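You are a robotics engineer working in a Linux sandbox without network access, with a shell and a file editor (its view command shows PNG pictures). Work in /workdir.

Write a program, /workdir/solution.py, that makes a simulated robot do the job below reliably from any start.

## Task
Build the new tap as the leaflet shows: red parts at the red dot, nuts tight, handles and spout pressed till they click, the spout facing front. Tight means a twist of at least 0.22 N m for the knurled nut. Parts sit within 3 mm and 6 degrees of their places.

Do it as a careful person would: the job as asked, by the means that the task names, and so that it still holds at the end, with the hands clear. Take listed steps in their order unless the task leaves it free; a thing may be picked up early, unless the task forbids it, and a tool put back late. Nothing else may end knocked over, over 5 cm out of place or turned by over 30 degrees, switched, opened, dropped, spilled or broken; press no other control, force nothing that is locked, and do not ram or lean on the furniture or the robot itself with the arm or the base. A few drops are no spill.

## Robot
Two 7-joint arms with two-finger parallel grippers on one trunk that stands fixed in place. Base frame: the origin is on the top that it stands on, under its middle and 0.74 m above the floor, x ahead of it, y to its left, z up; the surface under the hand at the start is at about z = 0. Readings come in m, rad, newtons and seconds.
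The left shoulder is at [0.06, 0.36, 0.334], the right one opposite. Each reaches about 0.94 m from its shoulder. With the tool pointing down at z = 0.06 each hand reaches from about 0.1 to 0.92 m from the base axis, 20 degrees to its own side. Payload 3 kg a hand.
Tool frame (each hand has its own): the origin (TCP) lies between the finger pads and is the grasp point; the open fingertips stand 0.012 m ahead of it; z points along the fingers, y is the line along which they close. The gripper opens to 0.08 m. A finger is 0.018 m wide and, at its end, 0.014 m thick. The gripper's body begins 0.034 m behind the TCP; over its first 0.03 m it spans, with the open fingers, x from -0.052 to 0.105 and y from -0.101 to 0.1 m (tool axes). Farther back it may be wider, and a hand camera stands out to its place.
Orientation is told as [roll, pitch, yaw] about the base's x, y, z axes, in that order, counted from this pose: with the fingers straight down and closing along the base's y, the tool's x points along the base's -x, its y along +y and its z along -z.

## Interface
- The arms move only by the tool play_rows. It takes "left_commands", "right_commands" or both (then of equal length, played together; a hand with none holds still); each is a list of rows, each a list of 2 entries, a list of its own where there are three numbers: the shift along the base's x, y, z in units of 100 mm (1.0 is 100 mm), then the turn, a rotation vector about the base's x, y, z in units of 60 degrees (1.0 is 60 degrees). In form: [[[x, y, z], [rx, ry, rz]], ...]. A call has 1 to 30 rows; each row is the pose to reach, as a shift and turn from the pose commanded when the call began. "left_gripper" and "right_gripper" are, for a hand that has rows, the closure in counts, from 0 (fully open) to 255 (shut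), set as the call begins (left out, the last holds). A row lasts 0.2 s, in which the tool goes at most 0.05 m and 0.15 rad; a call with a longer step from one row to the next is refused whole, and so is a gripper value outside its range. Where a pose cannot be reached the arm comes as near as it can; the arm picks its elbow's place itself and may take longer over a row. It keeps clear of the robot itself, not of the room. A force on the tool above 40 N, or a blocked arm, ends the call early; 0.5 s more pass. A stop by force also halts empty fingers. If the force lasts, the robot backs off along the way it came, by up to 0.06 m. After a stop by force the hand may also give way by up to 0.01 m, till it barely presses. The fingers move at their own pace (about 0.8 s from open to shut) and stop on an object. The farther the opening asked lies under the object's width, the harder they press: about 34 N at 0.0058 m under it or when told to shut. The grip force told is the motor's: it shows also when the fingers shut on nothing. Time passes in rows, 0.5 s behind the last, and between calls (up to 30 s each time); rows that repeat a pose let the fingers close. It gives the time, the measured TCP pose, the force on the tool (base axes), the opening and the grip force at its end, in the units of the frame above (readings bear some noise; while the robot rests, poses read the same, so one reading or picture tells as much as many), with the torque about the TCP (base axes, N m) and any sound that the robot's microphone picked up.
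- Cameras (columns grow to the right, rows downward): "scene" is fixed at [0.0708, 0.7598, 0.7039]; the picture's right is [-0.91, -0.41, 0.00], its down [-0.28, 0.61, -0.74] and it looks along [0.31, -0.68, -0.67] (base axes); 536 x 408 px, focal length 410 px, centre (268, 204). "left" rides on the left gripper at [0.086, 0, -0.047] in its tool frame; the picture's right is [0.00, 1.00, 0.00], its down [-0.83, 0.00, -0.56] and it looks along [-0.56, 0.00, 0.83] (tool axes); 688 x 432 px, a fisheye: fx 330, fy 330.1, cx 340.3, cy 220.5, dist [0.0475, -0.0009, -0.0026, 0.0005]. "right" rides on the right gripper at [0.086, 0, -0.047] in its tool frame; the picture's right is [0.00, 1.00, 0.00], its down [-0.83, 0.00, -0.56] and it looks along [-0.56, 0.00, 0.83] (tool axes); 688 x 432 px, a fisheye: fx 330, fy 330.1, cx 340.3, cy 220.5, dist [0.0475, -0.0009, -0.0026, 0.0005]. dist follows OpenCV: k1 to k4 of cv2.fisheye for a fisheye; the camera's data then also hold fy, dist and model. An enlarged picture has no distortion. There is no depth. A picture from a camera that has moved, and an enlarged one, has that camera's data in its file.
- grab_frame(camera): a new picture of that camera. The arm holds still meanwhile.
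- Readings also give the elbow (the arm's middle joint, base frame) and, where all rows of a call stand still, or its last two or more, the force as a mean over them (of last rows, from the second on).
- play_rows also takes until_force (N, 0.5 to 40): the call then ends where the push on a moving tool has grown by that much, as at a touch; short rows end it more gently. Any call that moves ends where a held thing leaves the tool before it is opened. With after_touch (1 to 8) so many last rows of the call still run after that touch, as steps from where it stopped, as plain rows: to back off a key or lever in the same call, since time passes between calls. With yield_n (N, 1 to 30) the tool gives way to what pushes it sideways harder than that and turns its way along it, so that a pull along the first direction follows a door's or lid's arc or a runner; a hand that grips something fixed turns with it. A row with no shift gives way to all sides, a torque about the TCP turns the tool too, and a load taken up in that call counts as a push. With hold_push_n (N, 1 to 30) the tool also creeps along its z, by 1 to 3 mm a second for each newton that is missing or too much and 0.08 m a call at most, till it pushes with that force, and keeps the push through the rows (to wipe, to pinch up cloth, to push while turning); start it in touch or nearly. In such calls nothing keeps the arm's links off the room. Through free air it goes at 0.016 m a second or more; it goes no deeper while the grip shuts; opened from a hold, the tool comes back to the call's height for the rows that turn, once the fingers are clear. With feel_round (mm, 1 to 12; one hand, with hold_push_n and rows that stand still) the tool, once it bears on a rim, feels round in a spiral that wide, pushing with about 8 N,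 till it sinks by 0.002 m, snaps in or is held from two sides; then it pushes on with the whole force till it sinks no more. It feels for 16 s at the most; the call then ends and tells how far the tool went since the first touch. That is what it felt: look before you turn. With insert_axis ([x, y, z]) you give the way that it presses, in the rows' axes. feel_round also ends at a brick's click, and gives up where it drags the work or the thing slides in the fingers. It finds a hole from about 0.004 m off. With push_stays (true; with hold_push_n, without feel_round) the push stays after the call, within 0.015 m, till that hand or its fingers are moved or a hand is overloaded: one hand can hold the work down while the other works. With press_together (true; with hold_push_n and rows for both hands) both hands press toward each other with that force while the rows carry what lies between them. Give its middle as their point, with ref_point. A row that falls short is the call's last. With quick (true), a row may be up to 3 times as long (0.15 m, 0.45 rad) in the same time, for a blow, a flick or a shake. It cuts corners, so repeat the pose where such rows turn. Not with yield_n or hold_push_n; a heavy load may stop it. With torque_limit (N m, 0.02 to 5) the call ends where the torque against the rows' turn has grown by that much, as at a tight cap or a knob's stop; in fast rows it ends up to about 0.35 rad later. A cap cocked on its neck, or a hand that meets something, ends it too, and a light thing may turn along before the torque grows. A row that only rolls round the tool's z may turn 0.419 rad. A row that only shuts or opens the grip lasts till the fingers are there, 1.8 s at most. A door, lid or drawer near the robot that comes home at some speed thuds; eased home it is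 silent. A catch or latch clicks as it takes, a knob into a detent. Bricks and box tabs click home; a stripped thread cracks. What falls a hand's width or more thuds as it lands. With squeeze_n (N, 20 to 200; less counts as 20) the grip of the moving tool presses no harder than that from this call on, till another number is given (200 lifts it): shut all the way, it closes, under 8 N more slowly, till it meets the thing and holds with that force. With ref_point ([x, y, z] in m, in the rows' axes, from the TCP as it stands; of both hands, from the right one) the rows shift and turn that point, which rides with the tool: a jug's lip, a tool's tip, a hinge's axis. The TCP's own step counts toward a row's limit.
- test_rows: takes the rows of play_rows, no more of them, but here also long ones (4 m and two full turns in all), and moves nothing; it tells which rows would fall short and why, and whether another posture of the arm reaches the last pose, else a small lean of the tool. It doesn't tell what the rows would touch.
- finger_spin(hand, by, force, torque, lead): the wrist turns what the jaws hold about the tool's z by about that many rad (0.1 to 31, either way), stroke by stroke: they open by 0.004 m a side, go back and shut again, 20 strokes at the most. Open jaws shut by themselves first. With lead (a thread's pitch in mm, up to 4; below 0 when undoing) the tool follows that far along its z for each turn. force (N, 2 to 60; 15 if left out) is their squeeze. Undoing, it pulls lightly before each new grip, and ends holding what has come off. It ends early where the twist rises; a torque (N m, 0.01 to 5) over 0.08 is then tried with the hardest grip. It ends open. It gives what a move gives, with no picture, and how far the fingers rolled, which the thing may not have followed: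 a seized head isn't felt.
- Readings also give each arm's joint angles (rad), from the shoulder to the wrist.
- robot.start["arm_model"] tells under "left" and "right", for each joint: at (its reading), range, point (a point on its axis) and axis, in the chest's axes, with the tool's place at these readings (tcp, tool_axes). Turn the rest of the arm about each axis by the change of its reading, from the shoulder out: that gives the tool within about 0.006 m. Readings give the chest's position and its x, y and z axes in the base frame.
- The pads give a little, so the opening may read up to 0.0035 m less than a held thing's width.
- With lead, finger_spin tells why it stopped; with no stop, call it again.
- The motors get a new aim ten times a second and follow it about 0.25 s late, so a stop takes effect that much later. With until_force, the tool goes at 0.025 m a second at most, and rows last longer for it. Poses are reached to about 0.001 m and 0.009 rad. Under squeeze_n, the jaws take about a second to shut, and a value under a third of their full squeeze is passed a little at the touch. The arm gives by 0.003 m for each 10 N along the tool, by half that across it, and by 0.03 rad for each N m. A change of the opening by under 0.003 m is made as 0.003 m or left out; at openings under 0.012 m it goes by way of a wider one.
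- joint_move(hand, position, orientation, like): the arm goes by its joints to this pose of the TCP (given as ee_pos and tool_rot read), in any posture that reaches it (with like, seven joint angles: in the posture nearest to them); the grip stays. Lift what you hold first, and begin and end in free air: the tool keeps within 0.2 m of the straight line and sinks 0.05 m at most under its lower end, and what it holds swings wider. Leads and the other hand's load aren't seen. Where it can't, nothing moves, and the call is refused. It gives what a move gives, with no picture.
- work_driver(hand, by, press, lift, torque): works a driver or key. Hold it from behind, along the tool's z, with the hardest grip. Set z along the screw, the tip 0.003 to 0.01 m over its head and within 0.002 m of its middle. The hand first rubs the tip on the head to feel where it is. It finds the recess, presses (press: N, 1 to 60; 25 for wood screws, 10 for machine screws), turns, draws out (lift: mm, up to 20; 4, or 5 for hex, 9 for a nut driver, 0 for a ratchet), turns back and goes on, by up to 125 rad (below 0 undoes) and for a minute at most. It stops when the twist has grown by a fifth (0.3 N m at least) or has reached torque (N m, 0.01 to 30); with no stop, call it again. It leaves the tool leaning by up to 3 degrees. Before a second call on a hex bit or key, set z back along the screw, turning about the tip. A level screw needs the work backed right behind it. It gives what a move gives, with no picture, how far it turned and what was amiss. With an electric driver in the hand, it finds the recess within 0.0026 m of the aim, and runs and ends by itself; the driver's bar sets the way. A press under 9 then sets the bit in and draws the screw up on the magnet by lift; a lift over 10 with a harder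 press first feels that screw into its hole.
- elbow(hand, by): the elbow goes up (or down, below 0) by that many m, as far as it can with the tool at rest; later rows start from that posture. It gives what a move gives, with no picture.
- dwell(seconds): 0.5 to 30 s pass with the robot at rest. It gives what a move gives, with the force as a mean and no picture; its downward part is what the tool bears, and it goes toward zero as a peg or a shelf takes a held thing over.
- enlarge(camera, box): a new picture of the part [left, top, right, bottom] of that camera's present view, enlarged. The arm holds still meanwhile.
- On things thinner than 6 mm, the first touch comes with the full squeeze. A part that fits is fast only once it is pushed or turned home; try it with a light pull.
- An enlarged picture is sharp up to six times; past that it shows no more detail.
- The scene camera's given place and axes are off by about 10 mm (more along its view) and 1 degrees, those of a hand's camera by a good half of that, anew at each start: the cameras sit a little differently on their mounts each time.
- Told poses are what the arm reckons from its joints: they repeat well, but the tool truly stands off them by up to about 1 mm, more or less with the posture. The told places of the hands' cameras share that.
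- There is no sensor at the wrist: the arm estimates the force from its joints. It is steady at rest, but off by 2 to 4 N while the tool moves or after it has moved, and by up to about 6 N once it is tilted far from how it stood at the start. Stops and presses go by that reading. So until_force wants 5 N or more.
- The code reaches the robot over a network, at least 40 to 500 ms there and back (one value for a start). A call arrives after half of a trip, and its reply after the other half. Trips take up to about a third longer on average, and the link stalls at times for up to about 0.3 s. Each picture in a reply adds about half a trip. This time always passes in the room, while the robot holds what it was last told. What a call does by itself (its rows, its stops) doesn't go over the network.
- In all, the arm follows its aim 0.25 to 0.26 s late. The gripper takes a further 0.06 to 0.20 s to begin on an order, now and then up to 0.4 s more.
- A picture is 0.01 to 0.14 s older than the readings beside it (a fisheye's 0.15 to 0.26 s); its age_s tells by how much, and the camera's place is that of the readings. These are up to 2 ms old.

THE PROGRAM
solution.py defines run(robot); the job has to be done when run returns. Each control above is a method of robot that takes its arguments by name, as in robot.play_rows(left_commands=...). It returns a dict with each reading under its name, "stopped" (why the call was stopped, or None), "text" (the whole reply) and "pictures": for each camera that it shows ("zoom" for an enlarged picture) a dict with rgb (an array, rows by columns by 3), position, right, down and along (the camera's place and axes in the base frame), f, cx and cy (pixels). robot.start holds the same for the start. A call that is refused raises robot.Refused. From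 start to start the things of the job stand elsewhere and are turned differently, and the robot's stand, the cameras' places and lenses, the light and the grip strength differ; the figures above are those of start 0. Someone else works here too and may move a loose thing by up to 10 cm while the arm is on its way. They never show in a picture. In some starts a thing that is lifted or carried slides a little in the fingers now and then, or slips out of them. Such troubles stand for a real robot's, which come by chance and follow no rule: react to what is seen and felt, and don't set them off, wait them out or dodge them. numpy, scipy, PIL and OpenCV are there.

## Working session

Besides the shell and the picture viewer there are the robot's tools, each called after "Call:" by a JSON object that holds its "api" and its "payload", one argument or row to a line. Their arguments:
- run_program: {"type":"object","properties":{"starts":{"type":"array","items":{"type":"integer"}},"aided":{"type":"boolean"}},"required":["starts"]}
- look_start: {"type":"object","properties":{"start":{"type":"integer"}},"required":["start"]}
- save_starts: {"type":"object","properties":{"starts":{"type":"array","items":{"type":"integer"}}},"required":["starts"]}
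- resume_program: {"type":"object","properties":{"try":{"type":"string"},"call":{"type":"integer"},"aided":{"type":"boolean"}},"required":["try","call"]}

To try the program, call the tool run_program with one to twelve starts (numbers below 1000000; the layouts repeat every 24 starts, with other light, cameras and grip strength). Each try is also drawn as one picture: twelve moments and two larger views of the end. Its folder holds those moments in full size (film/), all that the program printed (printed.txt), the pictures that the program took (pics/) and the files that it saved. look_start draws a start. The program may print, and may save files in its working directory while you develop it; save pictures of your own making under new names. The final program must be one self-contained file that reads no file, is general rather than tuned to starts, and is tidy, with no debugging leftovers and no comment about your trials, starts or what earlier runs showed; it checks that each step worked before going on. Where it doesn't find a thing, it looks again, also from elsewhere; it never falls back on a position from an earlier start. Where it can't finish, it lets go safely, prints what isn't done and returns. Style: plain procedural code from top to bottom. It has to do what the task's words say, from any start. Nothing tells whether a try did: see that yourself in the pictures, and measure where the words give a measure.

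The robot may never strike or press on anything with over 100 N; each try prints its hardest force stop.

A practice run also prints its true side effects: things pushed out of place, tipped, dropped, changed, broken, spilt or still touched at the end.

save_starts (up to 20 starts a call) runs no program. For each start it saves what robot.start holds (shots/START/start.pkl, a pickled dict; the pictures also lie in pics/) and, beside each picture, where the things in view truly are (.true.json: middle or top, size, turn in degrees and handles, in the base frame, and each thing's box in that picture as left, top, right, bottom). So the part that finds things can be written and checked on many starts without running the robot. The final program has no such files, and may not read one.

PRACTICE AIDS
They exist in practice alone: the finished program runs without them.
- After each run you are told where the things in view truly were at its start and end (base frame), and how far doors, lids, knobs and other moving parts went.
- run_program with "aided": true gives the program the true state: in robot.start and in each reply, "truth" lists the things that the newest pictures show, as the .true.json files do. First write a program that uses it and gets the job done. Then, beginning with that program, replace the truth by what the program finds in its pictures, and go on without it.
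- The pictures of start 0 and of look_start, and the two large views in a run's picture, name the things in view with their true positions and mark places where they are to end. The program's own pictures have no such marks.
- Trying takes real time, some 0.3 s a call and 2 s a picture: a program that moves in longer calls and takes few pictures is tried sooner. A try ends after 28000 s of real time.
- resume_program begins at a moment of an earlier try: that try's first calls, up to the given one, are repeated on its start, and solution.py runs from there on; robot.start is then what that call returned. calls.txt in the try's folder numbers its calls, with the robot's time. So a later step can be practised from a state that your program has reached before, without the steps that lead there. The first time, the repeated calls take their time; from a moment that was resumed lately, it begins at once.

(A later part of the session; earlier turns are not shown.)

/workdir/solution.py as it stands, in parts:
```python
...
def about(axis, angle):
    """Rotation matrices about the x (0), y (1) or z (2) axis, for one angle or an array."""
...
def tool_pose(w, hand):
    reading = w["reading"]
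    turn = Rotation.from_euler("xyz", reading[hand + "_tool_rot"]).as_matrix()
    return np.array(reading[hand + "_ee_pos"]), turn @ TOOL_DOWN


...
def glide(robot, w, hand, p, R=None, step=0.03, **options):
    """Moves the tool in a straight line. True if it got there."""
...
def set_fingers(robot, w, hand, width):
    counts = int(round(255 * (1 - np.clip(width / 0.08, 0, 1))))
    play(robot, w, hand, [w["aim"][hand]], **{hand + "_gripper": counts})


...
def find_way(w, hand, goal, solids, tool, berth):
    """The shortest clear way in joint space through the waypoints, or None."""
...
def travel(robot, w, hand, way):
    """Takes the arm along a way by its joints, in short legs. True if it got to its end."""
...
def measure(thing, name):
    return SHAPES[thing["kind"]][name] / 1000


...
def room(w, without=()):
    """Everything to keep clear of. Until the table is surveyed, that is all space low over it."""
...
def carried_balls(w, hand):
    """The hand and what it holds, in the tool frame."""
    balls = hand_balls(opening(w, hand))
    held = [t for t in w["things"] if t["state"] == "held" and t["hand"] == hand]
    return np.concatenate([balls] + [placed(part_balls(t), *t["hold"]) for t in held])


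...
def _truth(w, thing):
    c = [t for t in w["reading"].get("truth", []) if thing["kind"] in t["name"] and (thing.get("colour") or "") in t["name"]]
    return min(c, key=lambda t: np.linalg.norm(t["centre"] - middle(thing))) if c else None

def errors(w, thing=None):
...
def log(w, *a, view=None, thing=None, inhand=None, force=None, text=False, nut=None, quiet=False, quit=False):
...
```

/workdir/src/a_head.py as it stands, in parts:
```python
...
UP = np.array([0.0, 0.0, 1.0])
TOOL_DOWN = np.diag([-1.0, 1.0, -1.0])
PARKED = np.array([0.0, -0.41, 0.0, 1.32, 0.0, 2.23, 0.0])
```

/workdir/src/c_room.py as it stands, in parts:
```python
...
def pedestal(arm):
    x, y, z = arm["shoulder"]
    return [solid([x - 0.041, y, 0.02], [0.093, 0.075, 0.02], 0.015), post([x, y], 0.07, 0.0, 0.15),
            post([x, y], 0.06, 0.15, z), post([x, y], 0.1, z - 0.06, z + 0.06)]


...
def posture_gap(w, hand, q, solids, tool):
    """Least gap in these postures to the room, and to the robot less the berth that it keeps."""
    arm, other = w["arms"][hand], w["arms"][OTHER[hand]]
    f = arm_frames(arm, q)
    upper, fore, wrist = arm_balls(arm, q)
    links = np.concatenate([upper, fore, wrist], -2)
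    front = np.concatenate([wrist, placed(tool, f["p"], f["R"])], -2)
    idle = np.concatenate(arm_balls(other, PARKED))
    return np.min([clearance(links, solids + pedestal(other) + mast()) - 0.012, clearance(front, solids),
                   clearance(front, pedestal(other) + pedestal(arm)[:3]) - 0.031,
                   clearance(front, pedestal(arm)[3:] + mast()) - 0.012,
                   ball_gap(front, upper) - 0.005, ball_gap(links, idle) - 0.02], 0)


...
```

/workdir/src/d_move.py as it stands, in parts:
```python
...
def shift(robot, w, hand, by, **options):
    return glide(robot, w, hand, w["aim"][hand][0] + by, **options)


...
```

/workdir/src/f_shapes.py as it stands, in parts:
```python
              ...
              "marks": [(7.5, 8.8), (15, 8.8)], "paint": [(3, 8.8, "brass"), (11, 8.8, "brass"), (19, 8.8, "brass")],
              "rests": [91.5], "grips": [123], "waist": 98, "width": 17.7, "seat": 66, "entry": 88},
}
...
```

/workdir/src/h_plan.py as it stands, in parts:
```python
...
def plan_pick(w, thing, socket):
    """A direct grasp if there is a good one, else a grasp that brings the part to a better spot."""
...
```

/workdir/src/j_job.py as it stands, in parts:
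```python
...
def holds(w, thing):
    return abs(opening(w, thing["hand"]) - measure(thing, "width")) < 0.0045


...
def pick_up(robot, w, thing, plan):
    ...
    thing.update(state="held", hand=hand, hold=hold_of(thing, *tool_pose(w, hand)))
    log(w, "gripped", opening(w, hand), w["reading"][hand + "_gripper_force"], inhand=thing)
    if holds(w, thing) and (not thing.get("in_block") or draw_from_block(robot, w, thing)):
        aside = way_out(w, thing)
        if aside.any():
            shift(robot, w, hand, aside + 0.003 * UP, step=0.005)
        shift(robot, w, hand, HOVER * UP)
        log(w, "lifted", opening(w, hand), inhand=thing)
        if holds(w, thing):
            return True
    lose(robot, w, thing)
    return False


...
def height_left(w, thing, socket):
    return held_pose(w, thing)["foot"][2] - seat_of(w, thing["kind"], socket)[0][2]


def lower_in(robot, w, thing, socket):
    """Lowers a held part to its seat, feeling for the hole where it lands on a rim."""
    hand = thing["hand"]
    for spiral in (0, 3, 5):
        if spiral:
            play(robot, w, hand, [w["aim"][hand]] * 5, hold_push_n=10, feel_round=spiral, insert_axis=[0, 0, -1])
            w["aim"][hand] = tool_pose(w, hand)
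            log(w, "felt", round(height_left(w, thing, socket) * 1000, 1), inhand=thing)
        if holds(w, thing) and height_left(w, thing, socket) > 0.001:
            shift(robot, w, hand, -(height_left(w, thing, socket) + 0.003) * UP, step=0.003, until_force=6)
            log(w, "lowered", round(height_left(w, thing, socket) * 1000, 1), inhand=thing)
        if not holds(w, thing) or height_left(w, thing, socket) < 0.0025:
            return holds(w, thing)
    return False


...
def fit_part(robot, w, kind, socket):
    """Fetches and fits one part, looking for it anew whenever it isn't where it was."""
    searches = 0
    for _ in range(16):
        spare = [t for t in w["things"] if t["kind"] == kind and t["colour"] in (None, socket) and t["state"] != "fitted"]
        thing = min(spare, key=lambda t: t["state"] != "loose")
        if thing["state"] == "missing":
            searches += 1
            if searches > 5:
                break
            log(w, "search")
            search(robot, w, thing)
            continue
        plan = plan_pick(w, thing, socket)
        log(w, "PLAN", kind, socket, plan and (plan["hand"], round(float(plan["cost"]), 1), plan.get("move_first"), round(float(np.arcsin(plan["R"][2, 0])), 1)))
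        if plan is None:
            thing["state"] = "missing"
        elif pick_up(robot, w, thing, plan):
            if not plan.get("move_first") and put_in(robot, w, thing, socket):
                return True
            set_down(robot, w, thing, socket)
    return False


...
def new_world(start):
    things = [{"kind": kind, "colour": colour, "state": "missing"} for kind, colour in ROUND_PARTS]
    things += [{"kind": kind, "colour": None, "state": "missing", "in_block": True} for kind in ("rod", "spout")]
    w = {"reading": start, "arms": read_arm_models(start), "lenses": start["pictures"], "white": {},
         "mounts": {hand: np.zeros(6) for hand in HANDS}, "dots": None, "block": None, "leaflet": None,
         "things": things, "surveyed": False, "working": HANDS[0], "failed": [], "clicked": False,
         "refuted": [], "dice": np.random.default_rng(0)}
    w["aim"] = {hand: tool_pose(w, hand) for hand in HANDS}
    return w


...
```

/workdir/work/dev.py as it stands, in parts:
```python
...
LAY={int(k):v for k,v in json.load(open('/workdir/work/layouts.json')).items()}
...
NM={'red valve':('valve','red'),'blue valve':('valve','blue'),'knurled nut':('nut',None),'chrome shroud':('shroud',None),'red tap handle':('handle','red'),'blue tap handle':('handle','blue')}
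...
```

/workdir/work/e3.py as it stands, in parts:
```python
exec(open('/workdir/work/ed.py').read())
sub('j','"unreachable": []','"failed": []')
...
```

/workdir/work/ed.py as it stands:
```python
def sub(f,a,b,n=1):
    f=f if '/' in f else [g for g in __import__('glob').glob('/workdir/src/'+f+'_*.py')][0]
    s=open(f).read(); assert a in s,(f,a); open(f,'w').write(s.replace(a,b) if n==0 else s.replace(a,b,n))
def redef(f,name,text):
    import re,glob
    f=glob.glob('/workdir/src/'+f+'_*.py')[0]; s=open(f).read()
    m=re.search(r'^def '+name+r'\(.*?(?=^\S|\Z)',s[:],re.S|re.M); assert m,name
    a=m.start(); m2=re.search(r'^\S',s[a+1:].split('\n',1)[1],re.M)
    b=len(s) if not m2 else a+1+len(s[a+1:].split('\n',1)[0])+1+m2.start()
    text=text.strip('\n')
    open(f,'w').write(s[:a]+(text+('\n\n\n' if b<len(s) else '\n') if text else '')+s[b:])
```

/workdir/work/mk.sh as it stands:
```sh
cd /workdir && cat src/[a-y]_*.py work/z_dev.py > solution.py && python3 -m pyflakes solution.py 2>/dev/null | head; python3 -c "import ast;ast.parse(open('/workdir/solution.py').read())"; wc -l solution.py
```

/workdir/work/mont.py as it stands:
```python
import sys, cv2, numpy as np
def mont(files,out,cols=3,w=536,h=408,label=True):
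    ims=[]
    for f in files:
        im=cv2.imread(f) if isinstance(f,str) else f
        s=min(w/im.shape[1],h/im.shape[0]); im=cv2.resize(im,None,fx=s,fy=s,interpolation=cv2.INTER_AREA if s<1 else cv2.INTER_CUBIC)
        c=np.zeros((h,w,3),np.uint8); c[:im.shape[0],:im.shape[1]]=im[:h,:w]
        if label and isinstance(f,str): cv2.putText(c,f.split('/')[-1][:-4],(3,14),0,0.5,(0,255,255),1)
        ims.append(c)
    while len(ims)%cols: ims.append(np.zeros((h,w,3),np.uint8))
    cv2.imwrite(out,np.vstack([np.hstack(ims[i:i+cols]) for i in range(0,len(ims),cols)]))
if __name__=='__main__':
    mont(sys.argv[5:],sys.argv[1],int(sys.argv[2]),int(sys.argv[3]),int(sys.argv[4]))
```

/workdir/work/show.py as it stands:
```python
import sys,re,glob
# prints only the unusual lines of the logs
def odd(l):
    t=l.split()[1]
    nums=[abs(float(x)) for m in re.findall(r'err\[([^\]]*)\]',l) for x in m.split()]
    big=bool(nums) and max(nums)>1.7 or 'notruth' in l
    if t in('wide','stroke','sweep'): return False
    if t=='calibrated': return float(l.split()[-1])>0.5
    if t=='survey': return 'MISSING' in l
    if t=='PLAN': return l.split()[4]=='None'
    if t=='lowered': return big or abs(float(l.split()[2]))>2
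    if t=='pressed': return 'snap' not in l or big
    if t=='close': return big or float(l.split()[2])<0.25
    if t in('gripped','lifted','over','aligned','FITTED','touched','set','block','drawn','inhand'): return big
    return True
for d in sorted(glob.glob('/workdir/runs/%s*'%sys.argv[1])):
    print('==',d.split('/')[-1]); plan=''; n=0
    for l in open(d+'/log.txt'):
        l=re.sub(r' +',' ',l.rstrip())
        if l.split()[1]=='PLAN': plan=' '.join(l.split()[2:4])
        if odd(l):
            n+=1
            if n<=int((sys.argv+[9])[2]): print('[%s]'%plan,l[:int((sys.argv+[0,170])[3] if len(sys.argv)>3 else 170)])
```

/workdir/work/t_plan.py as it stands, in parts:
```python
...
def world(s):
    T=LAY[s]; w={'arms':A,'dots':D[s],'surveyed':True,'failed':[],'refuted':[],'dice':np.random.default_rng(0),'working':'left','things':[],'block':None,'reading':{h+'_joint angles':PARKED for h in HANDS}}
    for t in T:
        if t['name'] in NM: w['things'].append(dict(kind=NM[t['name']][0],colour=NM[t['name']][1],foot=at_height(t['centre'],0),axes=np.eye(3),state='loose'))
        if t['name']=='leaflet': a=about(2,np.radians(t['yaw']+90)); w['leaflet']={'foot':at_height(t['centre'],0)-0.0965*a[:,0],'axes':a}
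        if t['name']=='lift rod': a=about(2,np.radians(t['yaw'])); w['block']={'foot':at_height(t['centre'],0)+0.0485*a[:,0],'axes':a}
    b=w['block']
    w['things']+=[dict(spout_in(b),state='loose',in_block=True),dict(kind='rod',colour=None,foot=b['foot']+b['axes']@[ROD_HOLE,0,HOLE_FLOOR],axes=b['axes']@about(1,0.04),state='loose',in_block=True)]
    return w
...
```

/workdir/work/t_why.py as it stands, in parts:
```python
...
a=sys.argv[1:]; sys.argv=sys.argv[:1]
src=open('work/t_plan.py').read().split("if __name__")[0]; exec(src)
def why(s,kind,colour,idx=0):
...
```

```bash
cd /workdir && python3 work/t_why.py 13,shroud,red | cut -c1-150 | sed 's/np.float64//g' | head -14; python3 - <<'EOF'
exec(open('/workdir/work/dev.py').read())
# distance of all parts to the pedestals and the mast over all layouts
rows=[]
for s in range(24):
    for t in LAY[s]:
        if t['name'] in NM:
            c=np.array(t['centre'])
            rows.append((min(np.hypot(c[0]-0.06,abs(c[1])-0.36),np.hypot(c[0],c[1])+0.03),s,t['name'],c[:2]))
rows.sort(key=lambda r:r[0])
for r in rows[:12]: print(round(r[0],3),*r[1:])
EOF
```

```text
13 shroud red [0.153 0.261 0.   ] local [-0.1121  0.3102 -0.05  ]
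 near [(0, 0.018)]
  lean 0.00 z 0.030 maxgap 170.1 table 17.0 [((-22.2), None, None), ((-41.2), None, None)]
  lean 0.20 z 0.030 maxgap 158.4 table 15.9 [((-27.0), None, None), ((-27.0), None, None)]
  lean -0.20 z 0.030 maxgap 181.2 table 15.9 [((-8.0), None, None), ((-8.0), None, None)]
  lean 0.40 z 0.030 maxgap 168.5 table 15.2 [((-21.3), None, None), ((-21.3), None, None)]
  lean -0.40 z 0.030 maxgap 194.1 table 15.2 [((-3.0), None, None), ((-3.0), None, None)]
  lean -0.53 z 0.030 maxgap 203.0 table 14.7 [((-3.7), None, None), ((-3.7), None, None)]
  lean 0.60 z 0.030 maxgap 182.6 table 15.0 [((-16.7), None, None), ((-16.7), None, None)]
  lean 0.80 z 0.030 maxgap 196.8 table 15.2 [((-5.7), None, None), ((-5.7), None, None)]
  lean 0.93 z 0.030 maxgap 204.7 table 15.6 [((-4.7), None, None), ((-4.7), None, None)]
  lean 1.05 z 0.030 maxgap 204.7 table 8.2 [((-4.7), None, None), ((-4.7), None, None)]
  lean 0.00 z 0.030 maxgap 166.7 table 17.0 [((-25.8), None, None), ((-37.9), None, None)]
  lean 0.20 z 0.030 maxgap 160.3 table 15.9 [((-23.2), None, None), ((-23.2), None, None)]
0.136 13 chrome shroud [0.153 0.261]
0.138 16 chrome shroud [0.179 0.43 ]
0.14 19 chrome shroud [0.109 0.014]
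0.14 19 chrome shroud [0.18  0.432]
0.141 20 chrome shroud [0.037 0.221]
0.142 14 red tap handle [ 0.173 -0.274]
0.144 2 red tap handle [ 0.149 -0.247]
0.148 15 blue valve [0.146 0.239]
0.149 16 red valve [0.106 0.218]
0.15 14 red valve [0.189 0.283]
0.152 2 knurled nut [0.189 0.28 ]
0.161 0 chrome shroud [0.209 0.422]
```

```bash
cd /workdir && cat work/dev.py; cat work/x_probe.py | head -50; grep -n "" runs/022_start4/calls.txt | sed -n '62,75p' | cut -c1-200
```

```text
import glob,pickle,sys,json,time,numpy as np,cv2
np.set_printoptions(precision=4,suppress=True,linewidth=200)
for _f in sorted(glob.glob('/workdir/src/[a-y]_*.py')): exec(compile(open(_f).read(),_f,'exec'))
sys.path.insert(0,'/workdir/work')
from mont import mont
LAY={int(k):v for k,v in json.load(open('/workdir/work/layouts.json')).items()}
def load(path):
    d=pickle.load(open(path,'rb'))
    for k in d:
        if isinstance(d[k],list):
            for v in d[k]:
                if isinstance(v,dict) and 'rgb' in v:
                    v['rgb']=v['rgb'].astype(np.float32)/d['white'][v['hand']]; remount(v,d['mounts'][v['hand']])
    return d
def bgr(rgb,k=1.2): return np.ascontiguousarray(np.clip(rgb[...,::-1]*k,0,255).astype(np.uint8))
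A=read_arm_models(pickle.load(open('/workdir/shots/3/start.pkl','rb')))
NM={'red valve':('valve','red'),'blue valve':('valve','blue'),'knurled nut':('nut',None),'chrome shroud':('shroud',None),'red tap handle':('handle','red'),'blue tap handle':('handle','blue')}
def draw(im,v,t,col=(0,255,0),k=1,o=(0,0),r=0):
    e,_=looks(t,v)
    for u in (project(v,t['foot']+e[:,:3]@t['axes'].T)-o+0.5)*k-0.5: cv2.circle(im,(int(u[0]*8),int(u[1]*8)),r*8+4,col,-1,cv2.LINE_AA,3)
def crop(v,t,reach=0.04,size=400,over=True):
    c=middle(t); u=project(v,c); h=reach*v['lens'][0,0]/((c-v['eye'])@v['axes'][:,2]); k=size/(2*h); o=u-h
    im=cv2.warpAffine(bgr(v['rgb']),np.array([[k,0,k*(0.5-o[0])-0.5],[0,k,k*(0.5-o[1])-0.5]]),(size,size),flags=cv2.INTER_CUBIC)
    if over: draw(im,v,t,k=k,o=o)
    return im
def loadrun(name):
    d=pickle.load(open('/workdir/runs/%s/data.pkl'%name,'rb'))
    for v in d['views']:
        v['rgb']=cv2.imdecode(v['jpg'],1).astype(np.float32)/d['white'][v['hand']]; remount(v,d['mounts'][v['hand']])
        if 'freepng' in v: v['free']=cv2.imdecode(v['freepng'],0).astype(np.float32)
    w=dict(d['w'],surveyed=True,working='left',failed=[],refuted=[],dice=np.random.default_rng(0),reading={h+'_joint angles':PARKED for h in HANDS},mounts=d['mounts'])
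    w['reading'].update({h+'_grip_width':0.08 for h in HANDS})
    return d['views'],w
def log(*a,**k): pass
def errors(*a): return ""

def run(robot):
    _DEV["log"] = open("log.txt", "w")
    w = new_world(robot.start)
    survey(robot, w)
    out = []
    rng = np.random.default_rng(0)
    for hand in ("left",):
        for name, c, r, angs in (("other", (0.06, -0.36), 0.26, (-0.3, 1.4)), ("own", (0.06, 0.36), 0.28, (-1.5, 0.5)), ("mast", (0.0, 0.0), 0.24, (-1.2, 1.2))):
            n = 0
            for k in range(200):
                a = rng.uniform(*angs); z = rng.choice([0.03, 0.075, 0.14]); R = tool_rotation(rng.uniform(0, 6.28), rng.choice([0, 0, 0.4, -0.3]))
                d = np.array([np.cos(a), np.sin(a), 0]); p = at_height(c, z) + r * d
                q, cost = best_posture(w, hand, p, R, room(w), hand_balls(0.05), 0.005)
                if q is None or cost > 2 or clearance(placed(hand_balls(0.05), np.linspace(p, p - 0.17 * d, 12), R), room(w)).min() < 0.002:
                    continue
                if not go_to(robot, w, hand, q):
                    out.append((name, hand, q, joints(w, OTHER[hand]), "refused")); continue
                set_fingers(robot, w, hand, 0.05)
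                glide(robot, w, hand, p - 0.17 * d, step=0.015)
                out.append((name, hand, joints(w, hand), joints(w, OTHER[hand]), w["reading"]["text"], tool_pose(w, hand)))
                glide(robot, w, hand, p, R)
                n += 1
                if n >= 26: break
    _pk.dump(out, open("probe.pkl", "wb"))
62:62 110.0 s joint_move
63:63 111.0 s play_rows
64:64 111.0 s enlarge
65:65 114.2 s play_rows
66:66 116.6 s play_rows
67:67 117.7 s play_rows
68:68 119.0 s play_rows
69:69 121.7 s joint_move
70:70 123.0 s joint_move
71:71 123.1 s enlarge
72:72 124.3 s play_rows
73:73 127.2 s play_rows
74:74 128.2 s play_rows
75:75 129.3 s play_rows
```

```bash
cd /workdir && cat > /tmp/e2.py <<'EOF'
exec(open('/workdir/work/ed.py').read())
sub('c','pedestal(arm)[:3]) - 0.031,','pedestal(arm)[:3]) - w["berth"],')
sub('c','[0.093, 0.075, 0.02], 0.015)','[0.093, 0.075, 0.02], 0.012)')
sub('j','"refuted": [], "dice"','"refuted": [], "berth": BERTHS[0], "dice"')
sub('a','PARKED =','BERTHS = (0.031, 0.024, 0.016)\nPARKED =')
sub('j','''        plan = plan_pick(w, thing, socket)
''','''        for w["berth"] in BERTHS:
            plan = plan_pick(w, thing, socket)
            if plan:
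                break
''')
sub('j','''        if holds(w, thing) and height_left(w, thing, socket) > 0.001:
            shift(robot, w, hand, -(height_left(w, thing, socket) + 0.003) * UP, step=0.003, until_force=6)''',
'''        if holds(w, thing):
            shift(robot, w, hand, -(height_left(w, thing, socket) + 0.005) * UP, step=0.003, until_force=6)''')
sub('j','height_left(w, thing, socket) < 0.0025:','height_left(w, thing, socket) < 0.006:')
sub('f','"width": 17.7, "seat": 66','"width": 17.7, "seat": 64')
sub('work/dev.py',"failed=[],","failed=[],berth=0.031,")
sub('work/t_plan.py',"'failed':[],","'failed':[],'berth':0.031,")
sub('work/show.py',"if t=='pressed': return 'snap' not in l or big","if t=='pressed': return ('snap' not in l and l.split()[2]=='31') or big")
sub('work/show.py',"if t in('wide','stroke','sweep'): return False","if t in('wide','stroke','sweep'): return False\n    if t=='FITTED': return float(l.split()[3])<0.2 or abs(float(l.split()[4]))>1.3 or max(nums+[0])>2.2")
sub('work/show.py',"max(nums)>1.7","max(nums)>2.0")
EOF
python3 /tmp/e2.py; sh work/mk.sh
```

```text
1675 solution.py
```

Call:
{"api": "run_program", "payload": {
  "starts": [3,11,4,13],
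  "aided": true
}}

```text
start 3: the program ran to its end; ended at 699 s after 360 calls; force stops 1, the hardest at 46 N; side effects: none; picture: runs/023_start3/film.png
truly, at the start (base frame, m): red valve middle [0.437, 0.126, 0.03], turned -113.0 degrees; chrome shroud middle [0.274, 0.328, 0.018], turned 62.0 degrees; blue valve middle [0.159, 0.149, 0.03], turned 154.0 degrees; chrome shroud middle [0.162, -0.01, 0.018], turned -4.0 degrees; lift rod middle [0.417, -0.192, 0.046], turned -114.0 degrees; knurled nut middle [0.358, 0.165, 0.008], turned -121.0 degrees; red tap handle middle [0.248, -0.345, 0.016], turned -55.0 degrees; knurled nut middle [0.37, 0.34, 0.008], turned -79.0 degrees; blue tap handle middle [0.181, -0.151, 0.016], turned 148.0 degrees; curved spout middle [0.363, -0.31, 0.083], turned -24.0 degrees; leaflet middle [0.617, -0.006, 0.133], turned -87.0 degrees; parts block middle [0.396, -0.236, 0.014], turned -114.0 degrees
truly, at the end (base frame, m): red valve middle [0.287, 0.037, 0.094], turned -158.0 degrees; chrome shroud middle [0.287, 0.037, 0.082], turned 92.0 degrees; chrome shroud middle [0.291, -0.064, 0.082], turned -64.0 degrees; lift rod middle [0.311, -0.013, 0.104], turned 141.0 degrees; knurled nut middle [0.287, 0.037, 0.086], turned 178.0 degrees; red tap handle middle [0.287, 0.037, 0.124], turned -70.0 degrees; knurled nut middle [0.292, -0.065, 0.085], turned -110.0 degrees; blue tap handle middle [0.291, -0.064, 0.124], turned 73.0 degrees; curved spout middle [0.243, -0.016, 0.144], turned -87.0 degrees
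The tap is built.

start 11: the program ran to its end; ended at 701 s after 364 calls; force stops 1, the hardest at 52 N; side effects: none; picture: runs/023_start11/film.png
truly, at the start (base frame, m): red valve middle [0.452, 0.432, 0.03], turned 75.0 degrees; chrome shroud middle [0.175, 0.02, 0.018], turned -82.0 degrees; blue valve middle [0.404, 0.105, 0.03], turned -35.0 degrees; chrome shroud middle [0.41, 0.318, 0.018], turned 11.0 degrees; lift rod middle [0.378, -0.145, 0.046], turned -85.0 degrees; knurled nut middle [0.318, 0.214, 0.008], turned -64.0 degrees; red tap handle middle [0.257, -0.241, 0.016], turned -105.0 degrees; knurled nut middle [0.317, 0.343, 0.008], turned 105.0 degrees; blue tap handle middle [0.165, -0.073, 0.016], turned -15.0 degrees; curved spout middle [0.389, -0.274, 0.083], turned 5.0 degrees; leaflet middle [0.583, 0.08, 0.133], turned -83.0 degrees
truly, at the end (base frame, m): red valve middle [0.271, 0.097, 0.094], turned 15.0 degrees; chrome shroud middle [0.281, -0.004, 0.082], turned -97.0 degrees; blue valve middle [0.281, -0.005, 0.094], turned -49.0 degrees; chrome shroud middle [0.272, 0.096, 0.082], turned -49.0 degrees; lift rod middle [0.297, 0.046, 0.104], turned -40.0 degrees; knurled nut middle [0.272, 0.097, 0.086], turned -64.0 degrees; red tap handle middle [0.271, 0.097, 0.124], turned -105.0 degrees; knurled nut middle [0.28, -0.005, 0.086], turned 82.0 degrees; blue tap handle middle [0.281, -0.005, 0.124], turned -89.0 degrees; curved spout middle [0.229, 0.041, 0.144], turned -85.0 degrees
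The tap is built.

start 4: the program ran to its end; ended at 624 s after 346 calls; force stops 0; side effects: none; picture: runs/023_start4/film.png
truly, at the start (base frame, m): red valve middle [0.356, 0.13, 0.03], turned -107.0 degrees; chrome shroud middle [0.457, 0.107, 0.018], turned -54.0 degrees; blue valve middle [0.162, 0.177, 0.03], turned -159.0 degrees; chrome shroud middle [0.229, 0.316, 0.018], turned -62.0 degrees; lift rod middle [0.43, -0.208, 0.046], turned -56.0 degrees; knurled nut middle [0.379, 0.049, 0.008], turned -92.0 degrees; red tap handle middle [0.177, -0.222, 0.016], turned -91.0 degrees; knurled nut middle [0.367, 0.247, 0.008], turned -124.0 degrees; blue tap handle middle [0.189, -0.089, 0.016], turned -41.0 degrees; curved spout middle [0.501, -0.316, 0.083], turned 34.0 degrees; leaflet middle [0.634, -0.023, 0.133], turned -86.0 degrees; parts block middle [0.456, -0.249, 0.014], turned -56.0 degrees
truly, at the end (base frame, m): red valve middle [0.311, 0.028, 0.094], turned 148.0 degrees; chrome shroud middle [0.31, 0.029, 0.082], turned -53.0 degrees; chrome shroud middle [0.321, -0.074, 0.082], turned 12.0 degrees; lift rod middle [0.337, -0.021, 0.104], turned -25.0 degrees; knurled nut middle [0.321, -0.073, 0.086], turned -123.0 degrees; red tap handle middle [0.311, 0.028, 0.124], turned -106.0 degrees; knurled nut middle [0.311, 0.029, 0.085], turned -90.0 degrees; blue tap handle middle [0.322, -0.073, 0.124], turned -115.0 degrees; curved spout middle [0.269, -0.026, 0.144], turned -85.0 degrees
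The tap is built.

start 13: the program ran to its end; ended at 777 s after 380 calls; force stops 1, the hardest at 53 N; side effects: none; picture: runs/023_start13/film.png
truly, at the start (base frame, m): red valve middle [0.223, 0.199, 0.03], turned 21.0 degrees; chrome shroud middle [0.153, 0.261, 0.018], turned -117.0 degrees; blue valve middle [0.224, 0.093, 0.03], turned 91.0 degrees; chrome shroud middle [0.402, 0.034, 0.018], turned -56.0 degrees; lift rod middle [0.421, -0.243, 0.046], turned -74.0 degrees; knurled nut middle [0.449, 0.158, 0.008], turned -69.0 degrees; red tap handle middle [0.304, -0.335, 0.016], turned 84.0 degrees; knurled nut middle [0.427, 0.259, 0.008], turned -63.0 degrees; blue tap handle middle [0.17, -0.221, 0.016], turned -28.0 degrees; curved spout middle [0.455, -0.368, 0.083], turned 16.0 degrees; leaflet middle [0.634, -0.06, 0.133], turned -89.0 degrees; parts block middle [0.433, -0.29, 0.014], turned -74.0 degrees
truly, at the end (base frame, m): chrome shroud middle [0.329, -0.106, 0.082], turned -137.0 degrees; chrome shroud middle [0.32, -0.004, 0.082], turned -12.0 degrees; lift rod middle [0.345, -0.055, 0.104], turned 61.0 degrees; knurled nut middle [0.321, -0.004, 0.086], turned -12.0 degrees; red tap handle middle [0.321, -0.004, 0.124], turned -22.0 degrees; knurled nut middle [0.329, -0.106, 0.086], turned -80.0 degrees; blue tap handle middle [0.329, -0.106, 0.124], turned 62.0 degrees; curved spout middle [0.278, -0.06, 0.144], turned -85.0 degrees
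The tap is built.
```

```bash
cd /workdir && python3 work/show.py 023 22 150
```

```text
== 023_start11
[nut blue] 326 gripped 0.0 22.7 hand:err[47. 43.4 0.5]
[nut blue] 326 LOST 0.0 err[47. 43.4 0.5]
[nut blue] 328 search
[nut blue] 335 guess nut 0.55 err[0.3 0.3 0.5]
[shroud blue] 558 lowered 8.8 hand:err[-0.4 0. 0.2]
[shroud blue] 564 felt -1.1 hand:err[-0.4 0.3 1.1]
[shroud blue] 568 FITTED shroud 0.18 1.6 err[0.8 1.1 0. ] #26
[handle red] 586 lowered 12.7 hand:err[ 0.2 -0.8 0.8] tilt1/0.3
[handle red] 593 felt 0.5 hand:err[-0.7 -0.4 0. ]
[spout spout] 692 !! left [0.266 0.045 0.186] head pan, tilt: [0.026, 1.066] heard: snap stops so far: 1, the hardest at 52 N stopped in row 11 (left hand): the for
[spout spout] 693 pressed 23 snap -0.8 hand:err[-0.3 -2.3 0.6] yaw-175.0/-175.2 F[0.0, 5.3, -0.5]
== 023_start13
[shroud red] 491 lowered 9.0 hand:err[-0. -0.8 -0. ]
[shroud red] 496 felt -1.0 hand:err[-0.6 -1.5 1. ]
[shroud blue] 500 REFUSED right [ 0.9 -0.02 0.04 2.59 -0. 0.58 -3.06] [ 1.03 0.57 0.35 1.97 0.38 0.58 -1.7 ] it found no way there; nothing moved
[shroud blue] 500 REFUSED right [ 0.9 -0.02 0.04 2.59 -0. 0.58 -3.06] [ 1.03 0.57 0.35 1.97 0.38 0.58 -1.7 ] it found no way there; nothing moved
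[shroud blue] 500 REFUSED right [ 0.9 -0.02 0.04 2.59 -0. 0.58 -3.06] [ 1.03 0.57 0.35 1.97 0.38 0.58 -1.7 ] it found no way there; nothing moved
[shroud blue] 500 REFUSED right [ 0.9 -0.02 0.04 2.59 -0. 0.58 -3.06] [ 1.03 0.57 0.35 1.97 0.38 0.58 -1.7 ] it found no way there; nothing moved
[shroud blue] 500 REFUSED right [ 0.9 -0.02 0.04 2.59 -0. 0.58 -3.06] [ 1.03 0.57 0.35 1.97 0.38 0.58 -1.7 ] it found no way there; nothing moved
[shroud blue] 500 REFUSED right [ 0.9 -0.02 0.04 2.59 -0. 0.58 -3.06] [ 1.03 0.57 0.35 1.97 0.38 0.58 -1.7 ] it found no way there; nothing moved
[shroud blue] 500 REFUSED right [ 0.9 -0.02 0.04 2.59 -0. 0.58 -3.06] [ 1.03 0.57 0.35 1.97 0.38 0.58 -1.7 ] it found no way there; nothing moved
[shroud blue] 500 REFUSED right [ 0.9 -0.02 0.04 2.59 -0. 0.58 -3.06] [ 1.03 0.57 0.35 1.97 0.38 0.58 -1.7 ] it found no way there; nothing moved
[spout spout] 742 gripped 0.0178 27.4 hand:err[-2.4 -0.3 -0. ] tilt4/4.1 yaw-77.0/-77.4
[spout spout] 746 drawn 0.62 err[-1.4 -0.6 0. ] yaw-74.0/-73.6 hand:err[-2.4 -0. -0.3] tilt1/0.4 yaw-77.0/-77.4 #41
[spout spout] 748 lifted 0.0178 hand:err[-2.6 -0.7 -0.3] tilt1/0.2 yaw-77.0/-77.4
[spout spout] 757 aligned hand:err[-1.2 2.1 0.1] tilt1/0.2 yaw-175.0/-174.9
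[spout spout] 767 !! left [ 0.315 -0.057 0.187] heard: snap stops so far: 1, the hardest at 53 N stopped in row 12 (left hand): the force on the tool passed its lim
== 023_start3
[nut blue] 310 descent failed [ 1. 0. 12.] stopped in row 9 (right hand): the force on the tool changed by as much as was asked; the commanded pose now lies on t
[nut blue] 314 close 0.0 err[45.5 60.9 0.5] #16
[nut blue] 314 search
[nut blue] 320 guess nut 0.66 err[ 0.7 -1. 0.5]
[handle blue] 612 lowered 13.0 hand:err[-0.5 0. 0.5]
[handle blue] 615 felt 0.5 hand:err[0.1 0.2 0. ]
[spout spout] 689 !! left [ 0.279 -0.014 0.187] heard: snap stops so far: 1, the hardest at 46 N stopped in row 11 (left hand): the force on the tool passed its lim
== 023_start4
[] 70 calibrated right 17 [270.1 25.7 279.9 -77.2] 0.69
[valve red] 101 lowered 10.0 hand:err[-0.6 -0.2 -0. ] tilt1/0.1
[valve red] 106 felt 0.2 hand:err[-0.3 -0.3 -0.2]
[valve blue] 125 over [0.3 0.9 0. ] hand:err[-0.9 -0.6 -2.2] #10
[valve blue] 126 aligned hand:err[-0.8 -0.7 -2.3]
[valve blue] 127 lowered 21.9 hand:err[-0.3 -0.1 -1.9]
[valve blue] 142 felt 2.7 hand:err[-0.3 -0.2 -1.7] tilt1/0.3
[valve blue] 143 lowered 2.7 hand:err[-0.2 -0.1 -1.7] tilt1/0.3
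[valve blue] 145 FITTED valve 0.19 0.4 err[ 0.7 -0.2 0. ] #11
[nut red] 166 FITTED nut 0.39 1.6 err[-0.8 0.6 0. ] #14
[shroud red] 455 FITTED shroud 0.31 3.6 err[-1.8 0.6 0. ] #20
[handle red] 506 lowered 13.3 hand:err[ 0.4 -0. 0.2]
[handle red] 512 felt 1.0 hand:err[ 0.2 0.3 -0.5]
[spout spout] 598 lowered 20.6 hand:err[-0.7 -0.3 0.4] tilt1/0.2 yaw-175.0/-174.5
[spout spout] 616 felt 0.6 hand:err[-1.4 -0.4 0.9] tilt1/0.8 yaw-175.0/-175.5
```

```bash
cd /workdir && cat > work/x_drop.py <<'EOF'

_DROP = dict(phases=PHASES, tilt=TILT, done=set(), rng=None)
_go_to = go_to
def go_to(robot, w, hand, goal):
    held = [t for t in w["things"] if t["state"] == "held"]
    if not held or id(held[0]) in _DROP["done"] or held[0]["kind"] not in _DROP["phases"]:
        return _go_to(robot, w, hand, goal)
    t = held[0]; _DROP["done"].add(id(t))
    rng = _DROP["rng"] = _DROP["rng"] or np.random.default_rng(int(abs(w["dots"][0, 0]) * 1e7))
    phase = rng.choice(_DROP["phases"][t["kind"]])
    if phase == "hover":
        _go_to(robot, w, hand, goal)
        shift(robot, w, hand, np.append(rng.normal(0, 0.001, 2), -rng.uniform(0, 0.01)))
    elif phase == "mid":
        way = find_way(w, hand, goal, room(w), carried_balls(w, hand), 0.015)
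        pts = np.concatenate([np.linspace(a, b, int(np.linalg.norm(b - a) / 0.05) + 2) for a, b in zip(way, way[1:])])
        k = int(rng.uniform(0.3, 0.9) * len(pts))
        travel(robot, w, hand, [p for p in way if np.flatnonzero((pts == p).all(1))[0] < k] + [pts[k]])
    if phase != "hover" and _DROP["tilt"]:
        R = w["aim"][hand][1]
        glide(robot, w, hand, w["aim"][hand][0] + 0.01 * UP, R @ about(1, rng.choice([-1, 1]) * _DROP["tilt"] * rng.uniform(0.3, 1)))
    log(w, "DROP", phase, np.round(tool_pose(w, hand)[0], 3))
    set_fingers(robot, w, hand, measure(t, "width") + 0.012)
    set_fingers(robot, w, hand, 0.0)
    return False

_search = search
def search(robot, w, thing):
    _search(robot, w, thing)
    t = _truth(w, thing) if "foot" in thing else None
    log(w, "FOUND" if thing["state"] == "loose" else "notfound", round(thing.get("score", 0), 2), errors(w, thing) if "foot" in thing else "", t and (t["centre"], t["yaw"], t["tilt"]))

_fit_part = fit_part
def fit_part(robot, w, kind, socket):
    if not _fit_part(robot, w, kind, socket):
        log(w, "GAVEUP", kind, socket)
        if kind == "valve":
            return False
        for t in w["things"]:
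            if t["kind"] == kind and t["state"] == "missing" and t["colour"] in (None, socket):
                t.update(state="fitted", socket=socket, foot=np.array([2.0, 0, 0]))
    return True

def tighten(robot, w, socket):
    return True
EOF
cat > work/mkdrop.sh <<'EOF'
cd /workdir; sh work/mk.sh >/dev/null; echo "PHASES=$1; TILT=$2" >> solution.py; cat work/x_drop.py >> solution.py; python3 -c "import ast;ast.parse(open('/workdir/solution.py').read())"
EOF
sh work/mkdrop.sh '{k:["lift"] for k in SHAPES}' 0.3
python3 - <<'EOF'
exec(open('/workdir/work/ed.py').read())
sub('/workdir/work/show.py',"if t in('wide','stroke','sweep'): return False","if t in('wide','stroke','sweep','guess','search','LOST','felt') or 'held thing left' in l or 'heard: snap' in l: return False")
sub('/workdir/work/show.py',"if t=='lowered': return big or abs(float(l.split()[2]))>2","if t=='lowered': return big")
sub('/workdir/work/show.py',"if t=='PLAN': return l.split()[4]=='None'","if t=='PLAN': return l.split()[4]=='None' or 'True' in l")
EOF
```

```text
(no output)
```

Call:
{"api": "run_program", "payload": {
  "starts": [7,9],
  "aided": true
}}

```text
start 7: the program ran to its end; ended at 242 s after 119 calls; force stops 0; side effects: none; picture: runs/024_start7/film.png
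truly, at the start (base frame, m): red valve middle [0.405, 0.234, 0.03], turned -79.0 degrees; chrome shroud middle [0.434, -0.07, 0.018], turned -60.0 degrees; blue valve middle [0.18, 0.086, 0.03], turned 92.0 degrees; lift rod middle [0.397, -0.191, 0.046], turned -104.0 degrees; knurled nut middle [0.334, 0.233, 0.008], turned 39.0 degrees; red tap handle middle [0.212, -0.226, 0.016], turned -131.0 degrees; knurled nut middle [0.294, 0.386, 0.008], turned -116.0 degrees; blue tap handle middle [0.216, 0.003, 0.016], turned 48.0 degrees; curved spout middle [0.365, -0.316, 0.083], turned -14.0 degrees; leaflet middle [0.628, 0.061, 0.133], turned -98.0 degrees; parts block middle [0.384, -0.238, 0.014], turned -104.0 degrees
truly, at the end (base frame, m): red valve middle [0.312, 0.09, 0.094], turned 77.0 degrees; chrome shroud middle [0.434, -0.07, 0.018], turned -60.0 degrees; blue valve middle [0.219, 0.12, 0.014], turned 123.0 degrees; chrome shroud middle [0.096, 0.112, 0.018], turned 5.0 degrees; lift rod middle [0.397, -0.191, 0.046], turned -104.0 degrees; knurled nut middle [0.334, 0.233, 0.008], turned 39.0 degrees; red tap handle middle [0.212, -0.226, 0.016], turned -131.0 degrees; knurled nut middle [0.294, 0.386, 0.008], turned -116.0 degrees; blue tap handle middle [0.216, 0.003, 0.016], turned 48.0 degrees; curved spout middle [0.365, -0.316, 0.083], turned -14.0 degrees
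Not done: valve blue, nut red, nut blue, shroud red, shroud blue, handle red, handle blue, rod rod, spout spout

start 9: the program ran to its end; ended at 249 s after 124 calls; force stops 0; side effects: none; picture: runs/024_start9/film.png
truly, at the start (base frame, m): red valve middle [0.399, 0.174, 0.03], turned -1.0 degrees; chrome shroud middle [0.092, 0.125, 0.018], turned -54.0 degrees; blue valve middle [0.399, 0.018, 0.03], turned -150.0 degrees; chrome shroud middle [0.377, 0.38, 0.018], turned 110.0 degrees; lift rod middle [0.439, -0.157, 0.046], turned -96.0 degrees; knurled nut middle [0.412, 0.09, 0.008], turned -96.0 degrees; red tap handle middle [0.268, -0.292, 0.016], turned 42.0 degrees; knurled nut middle [0.286, 0.303, 0.008], turned -117.0 degrees; blue tap handle middle [0.188, -0.206, 0.016], turned -109.0 degrees; curved spout middle [0.423, -0.285, 0.083], turned -6.0 degrees; leaflet middle [0.594, 0.019, 0.133], turned -86.0 degrees; parts block middle [0.432, -0.205, 0.014], turned -96.0 degrees
truly, at the end (base frame, m): red valve middle [0.313, 0.045, 0.094], turned -103.0 degrees; chrome shroud middle [0.092, 0.125, 0.018], turned -54.0 degrees; blue valve middle [0.405, 0.049, 0.014], turned -94.0 degrees; chrome shroud middle [0.377, 0.38, 0.018], turned 110.0 degrees; lift rod middle [0.439, -0.157, 0.046], turned -96.0 degrees; knurled nut middle [0.412, 0.09, 0.008], turned -96.0 degrees; red tap handle middle [0.268, -0.292, 0.016], turned 42.0 degrees; knurled nut middle [0.286, 0.303, 0.008], turned -117.0 degrees; blue tap handle middle [0.188, -0.206, 0.016], turned -109.0 degrees; curved spout middle [0.423, -0.285, 0.083], turned -6.0 degrees
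Not done: valve blue, nut red, nut blue, shroud red, shroud blue, handle red, handle blue, rod rod, spout spout
```

```bash
cd /workdir && python3 work/show.py 024 50 130
```

```text
== 024_start7
[valve red] 103 DROP lift [0.404 0.233 0.124]
[valve red] 113 FOUND 0.31 err[ 1. -1.2 2.9] tilt80/101.0 ([0.486, 0.212, 0.014], -131.0, 80)
[valve red] 113 PLAN valve red ('left', 0.2, True, 0.0)
[valve red] 130 replan
[valve red] 143 gripped 0.0129 30.5 hand:err[-2.1 0.1 -0.4] tilt81/79.0
[valve blue] 182 DROP lift [0.18 0.086 0.124]
[valve blue] 192 FOUND 0.39 err[ 0.2 -0.2 -0.4] tilt80/79.0 ([0.219, 0.12, 0.014], 123.0, 80)
[valve blue] 192 PLAN valve blue None
[valve blue] 202 FOUND 0.41 err[-0.5 -0.2 -0.4] tilt80/79.0 ([0.219, 0.12, 0.014], 123.0, 80)
[valve blue] 202 PLAN valve blue None
[valve blue] 212 FOUND 0.41 err[-0.5 -0.2 -0.4] tilt80/79.0 ([0.219, 0.12, 0.014], 123.0, 80)
[valve blue] 212 PLAN valve blue None
[valve blue] 223 FOUND 0.41 err[ 0.2 -0.2 -0.4] tilt80/79.0 ([0.219, 0.12, 0.014], 123.0, 80)
[valve blue] 223 PLAN valve blue None
[valve blue] 233 FOUND 0.41 err[-0.5 -0.2 -0.4] tilt80/79.0 ([0.219, 0.12, 0.014], 123.0, 80)
[valve blue] 233 PLAN valve blue None
[valve blue] 233 GAVEUP valve blue
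== 024_start9
[valve red] 102 DROP lift [0.401 0.174 0.125]
[valve red] 111 FOUND 0.32 err[-0.3 1. -0.4] tilt80/79.0 ([0.451, 0.152, 0.014], 44.0, 80)
[valve red] 111 PLAN valve red ('right', 0.4, True, -0.2)
[valve red] 142 set down err[-5. 4. -0.4] tilt80/79.0
[valve blue] 187 DROP lift [0.399 0.017 0.124]
[valve blue] 188 !! right [0.399 0.017 0.124] heard: thud
[valve blue] 196 FOUND 0.41 err[ 0.3 -0.8 -0.4] tilt80/79.0 ([0.405, 0.049, 0.014], -94.0, 80)
[valve blue] 196 PLAN valve blue None
[valve blue] 207 FOUND 0.42 err[ 1. -0.8 -0.4] tilt80/79.0 ([0.405, 0.049, 0.014], -94.0, 80)
[valve blue] 207 PLAN valve blue None
[valve blue] 218 FOUND 0.42 err[ 1. -0.8 -0.4] tilt80/79.0 ([0.405, 0.049, 0.014], -94.0, 80)
[valve blue] 218 PLAN valve blue None
[valve blue] 229 FOUND 0.43 err[ 1. -0.7 -0.4] tilt80/79.0 ([0.405, 0.049, 0.014], -94.0, 80)
[valve blue] 229 PLAN valve blue None
[valve blue] 238 FOUND 0.44 err[ 1. -0.7 -0.4] tilt80/79.0 ([0.405, 0.049, 0.014], -94.0, 80)
[valve blue] 238 PLAN valve blue None
[valve blue] 238 GAVEUP valve blue
[valve blue] 238 REFUSED right [ 0.84 0.18 -0.01 2.05 -0.06 0.77 -2.76] [ 0. -0.41 0. 1.32 0. 2.23 0. ] it found no way there; nothing moved
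```

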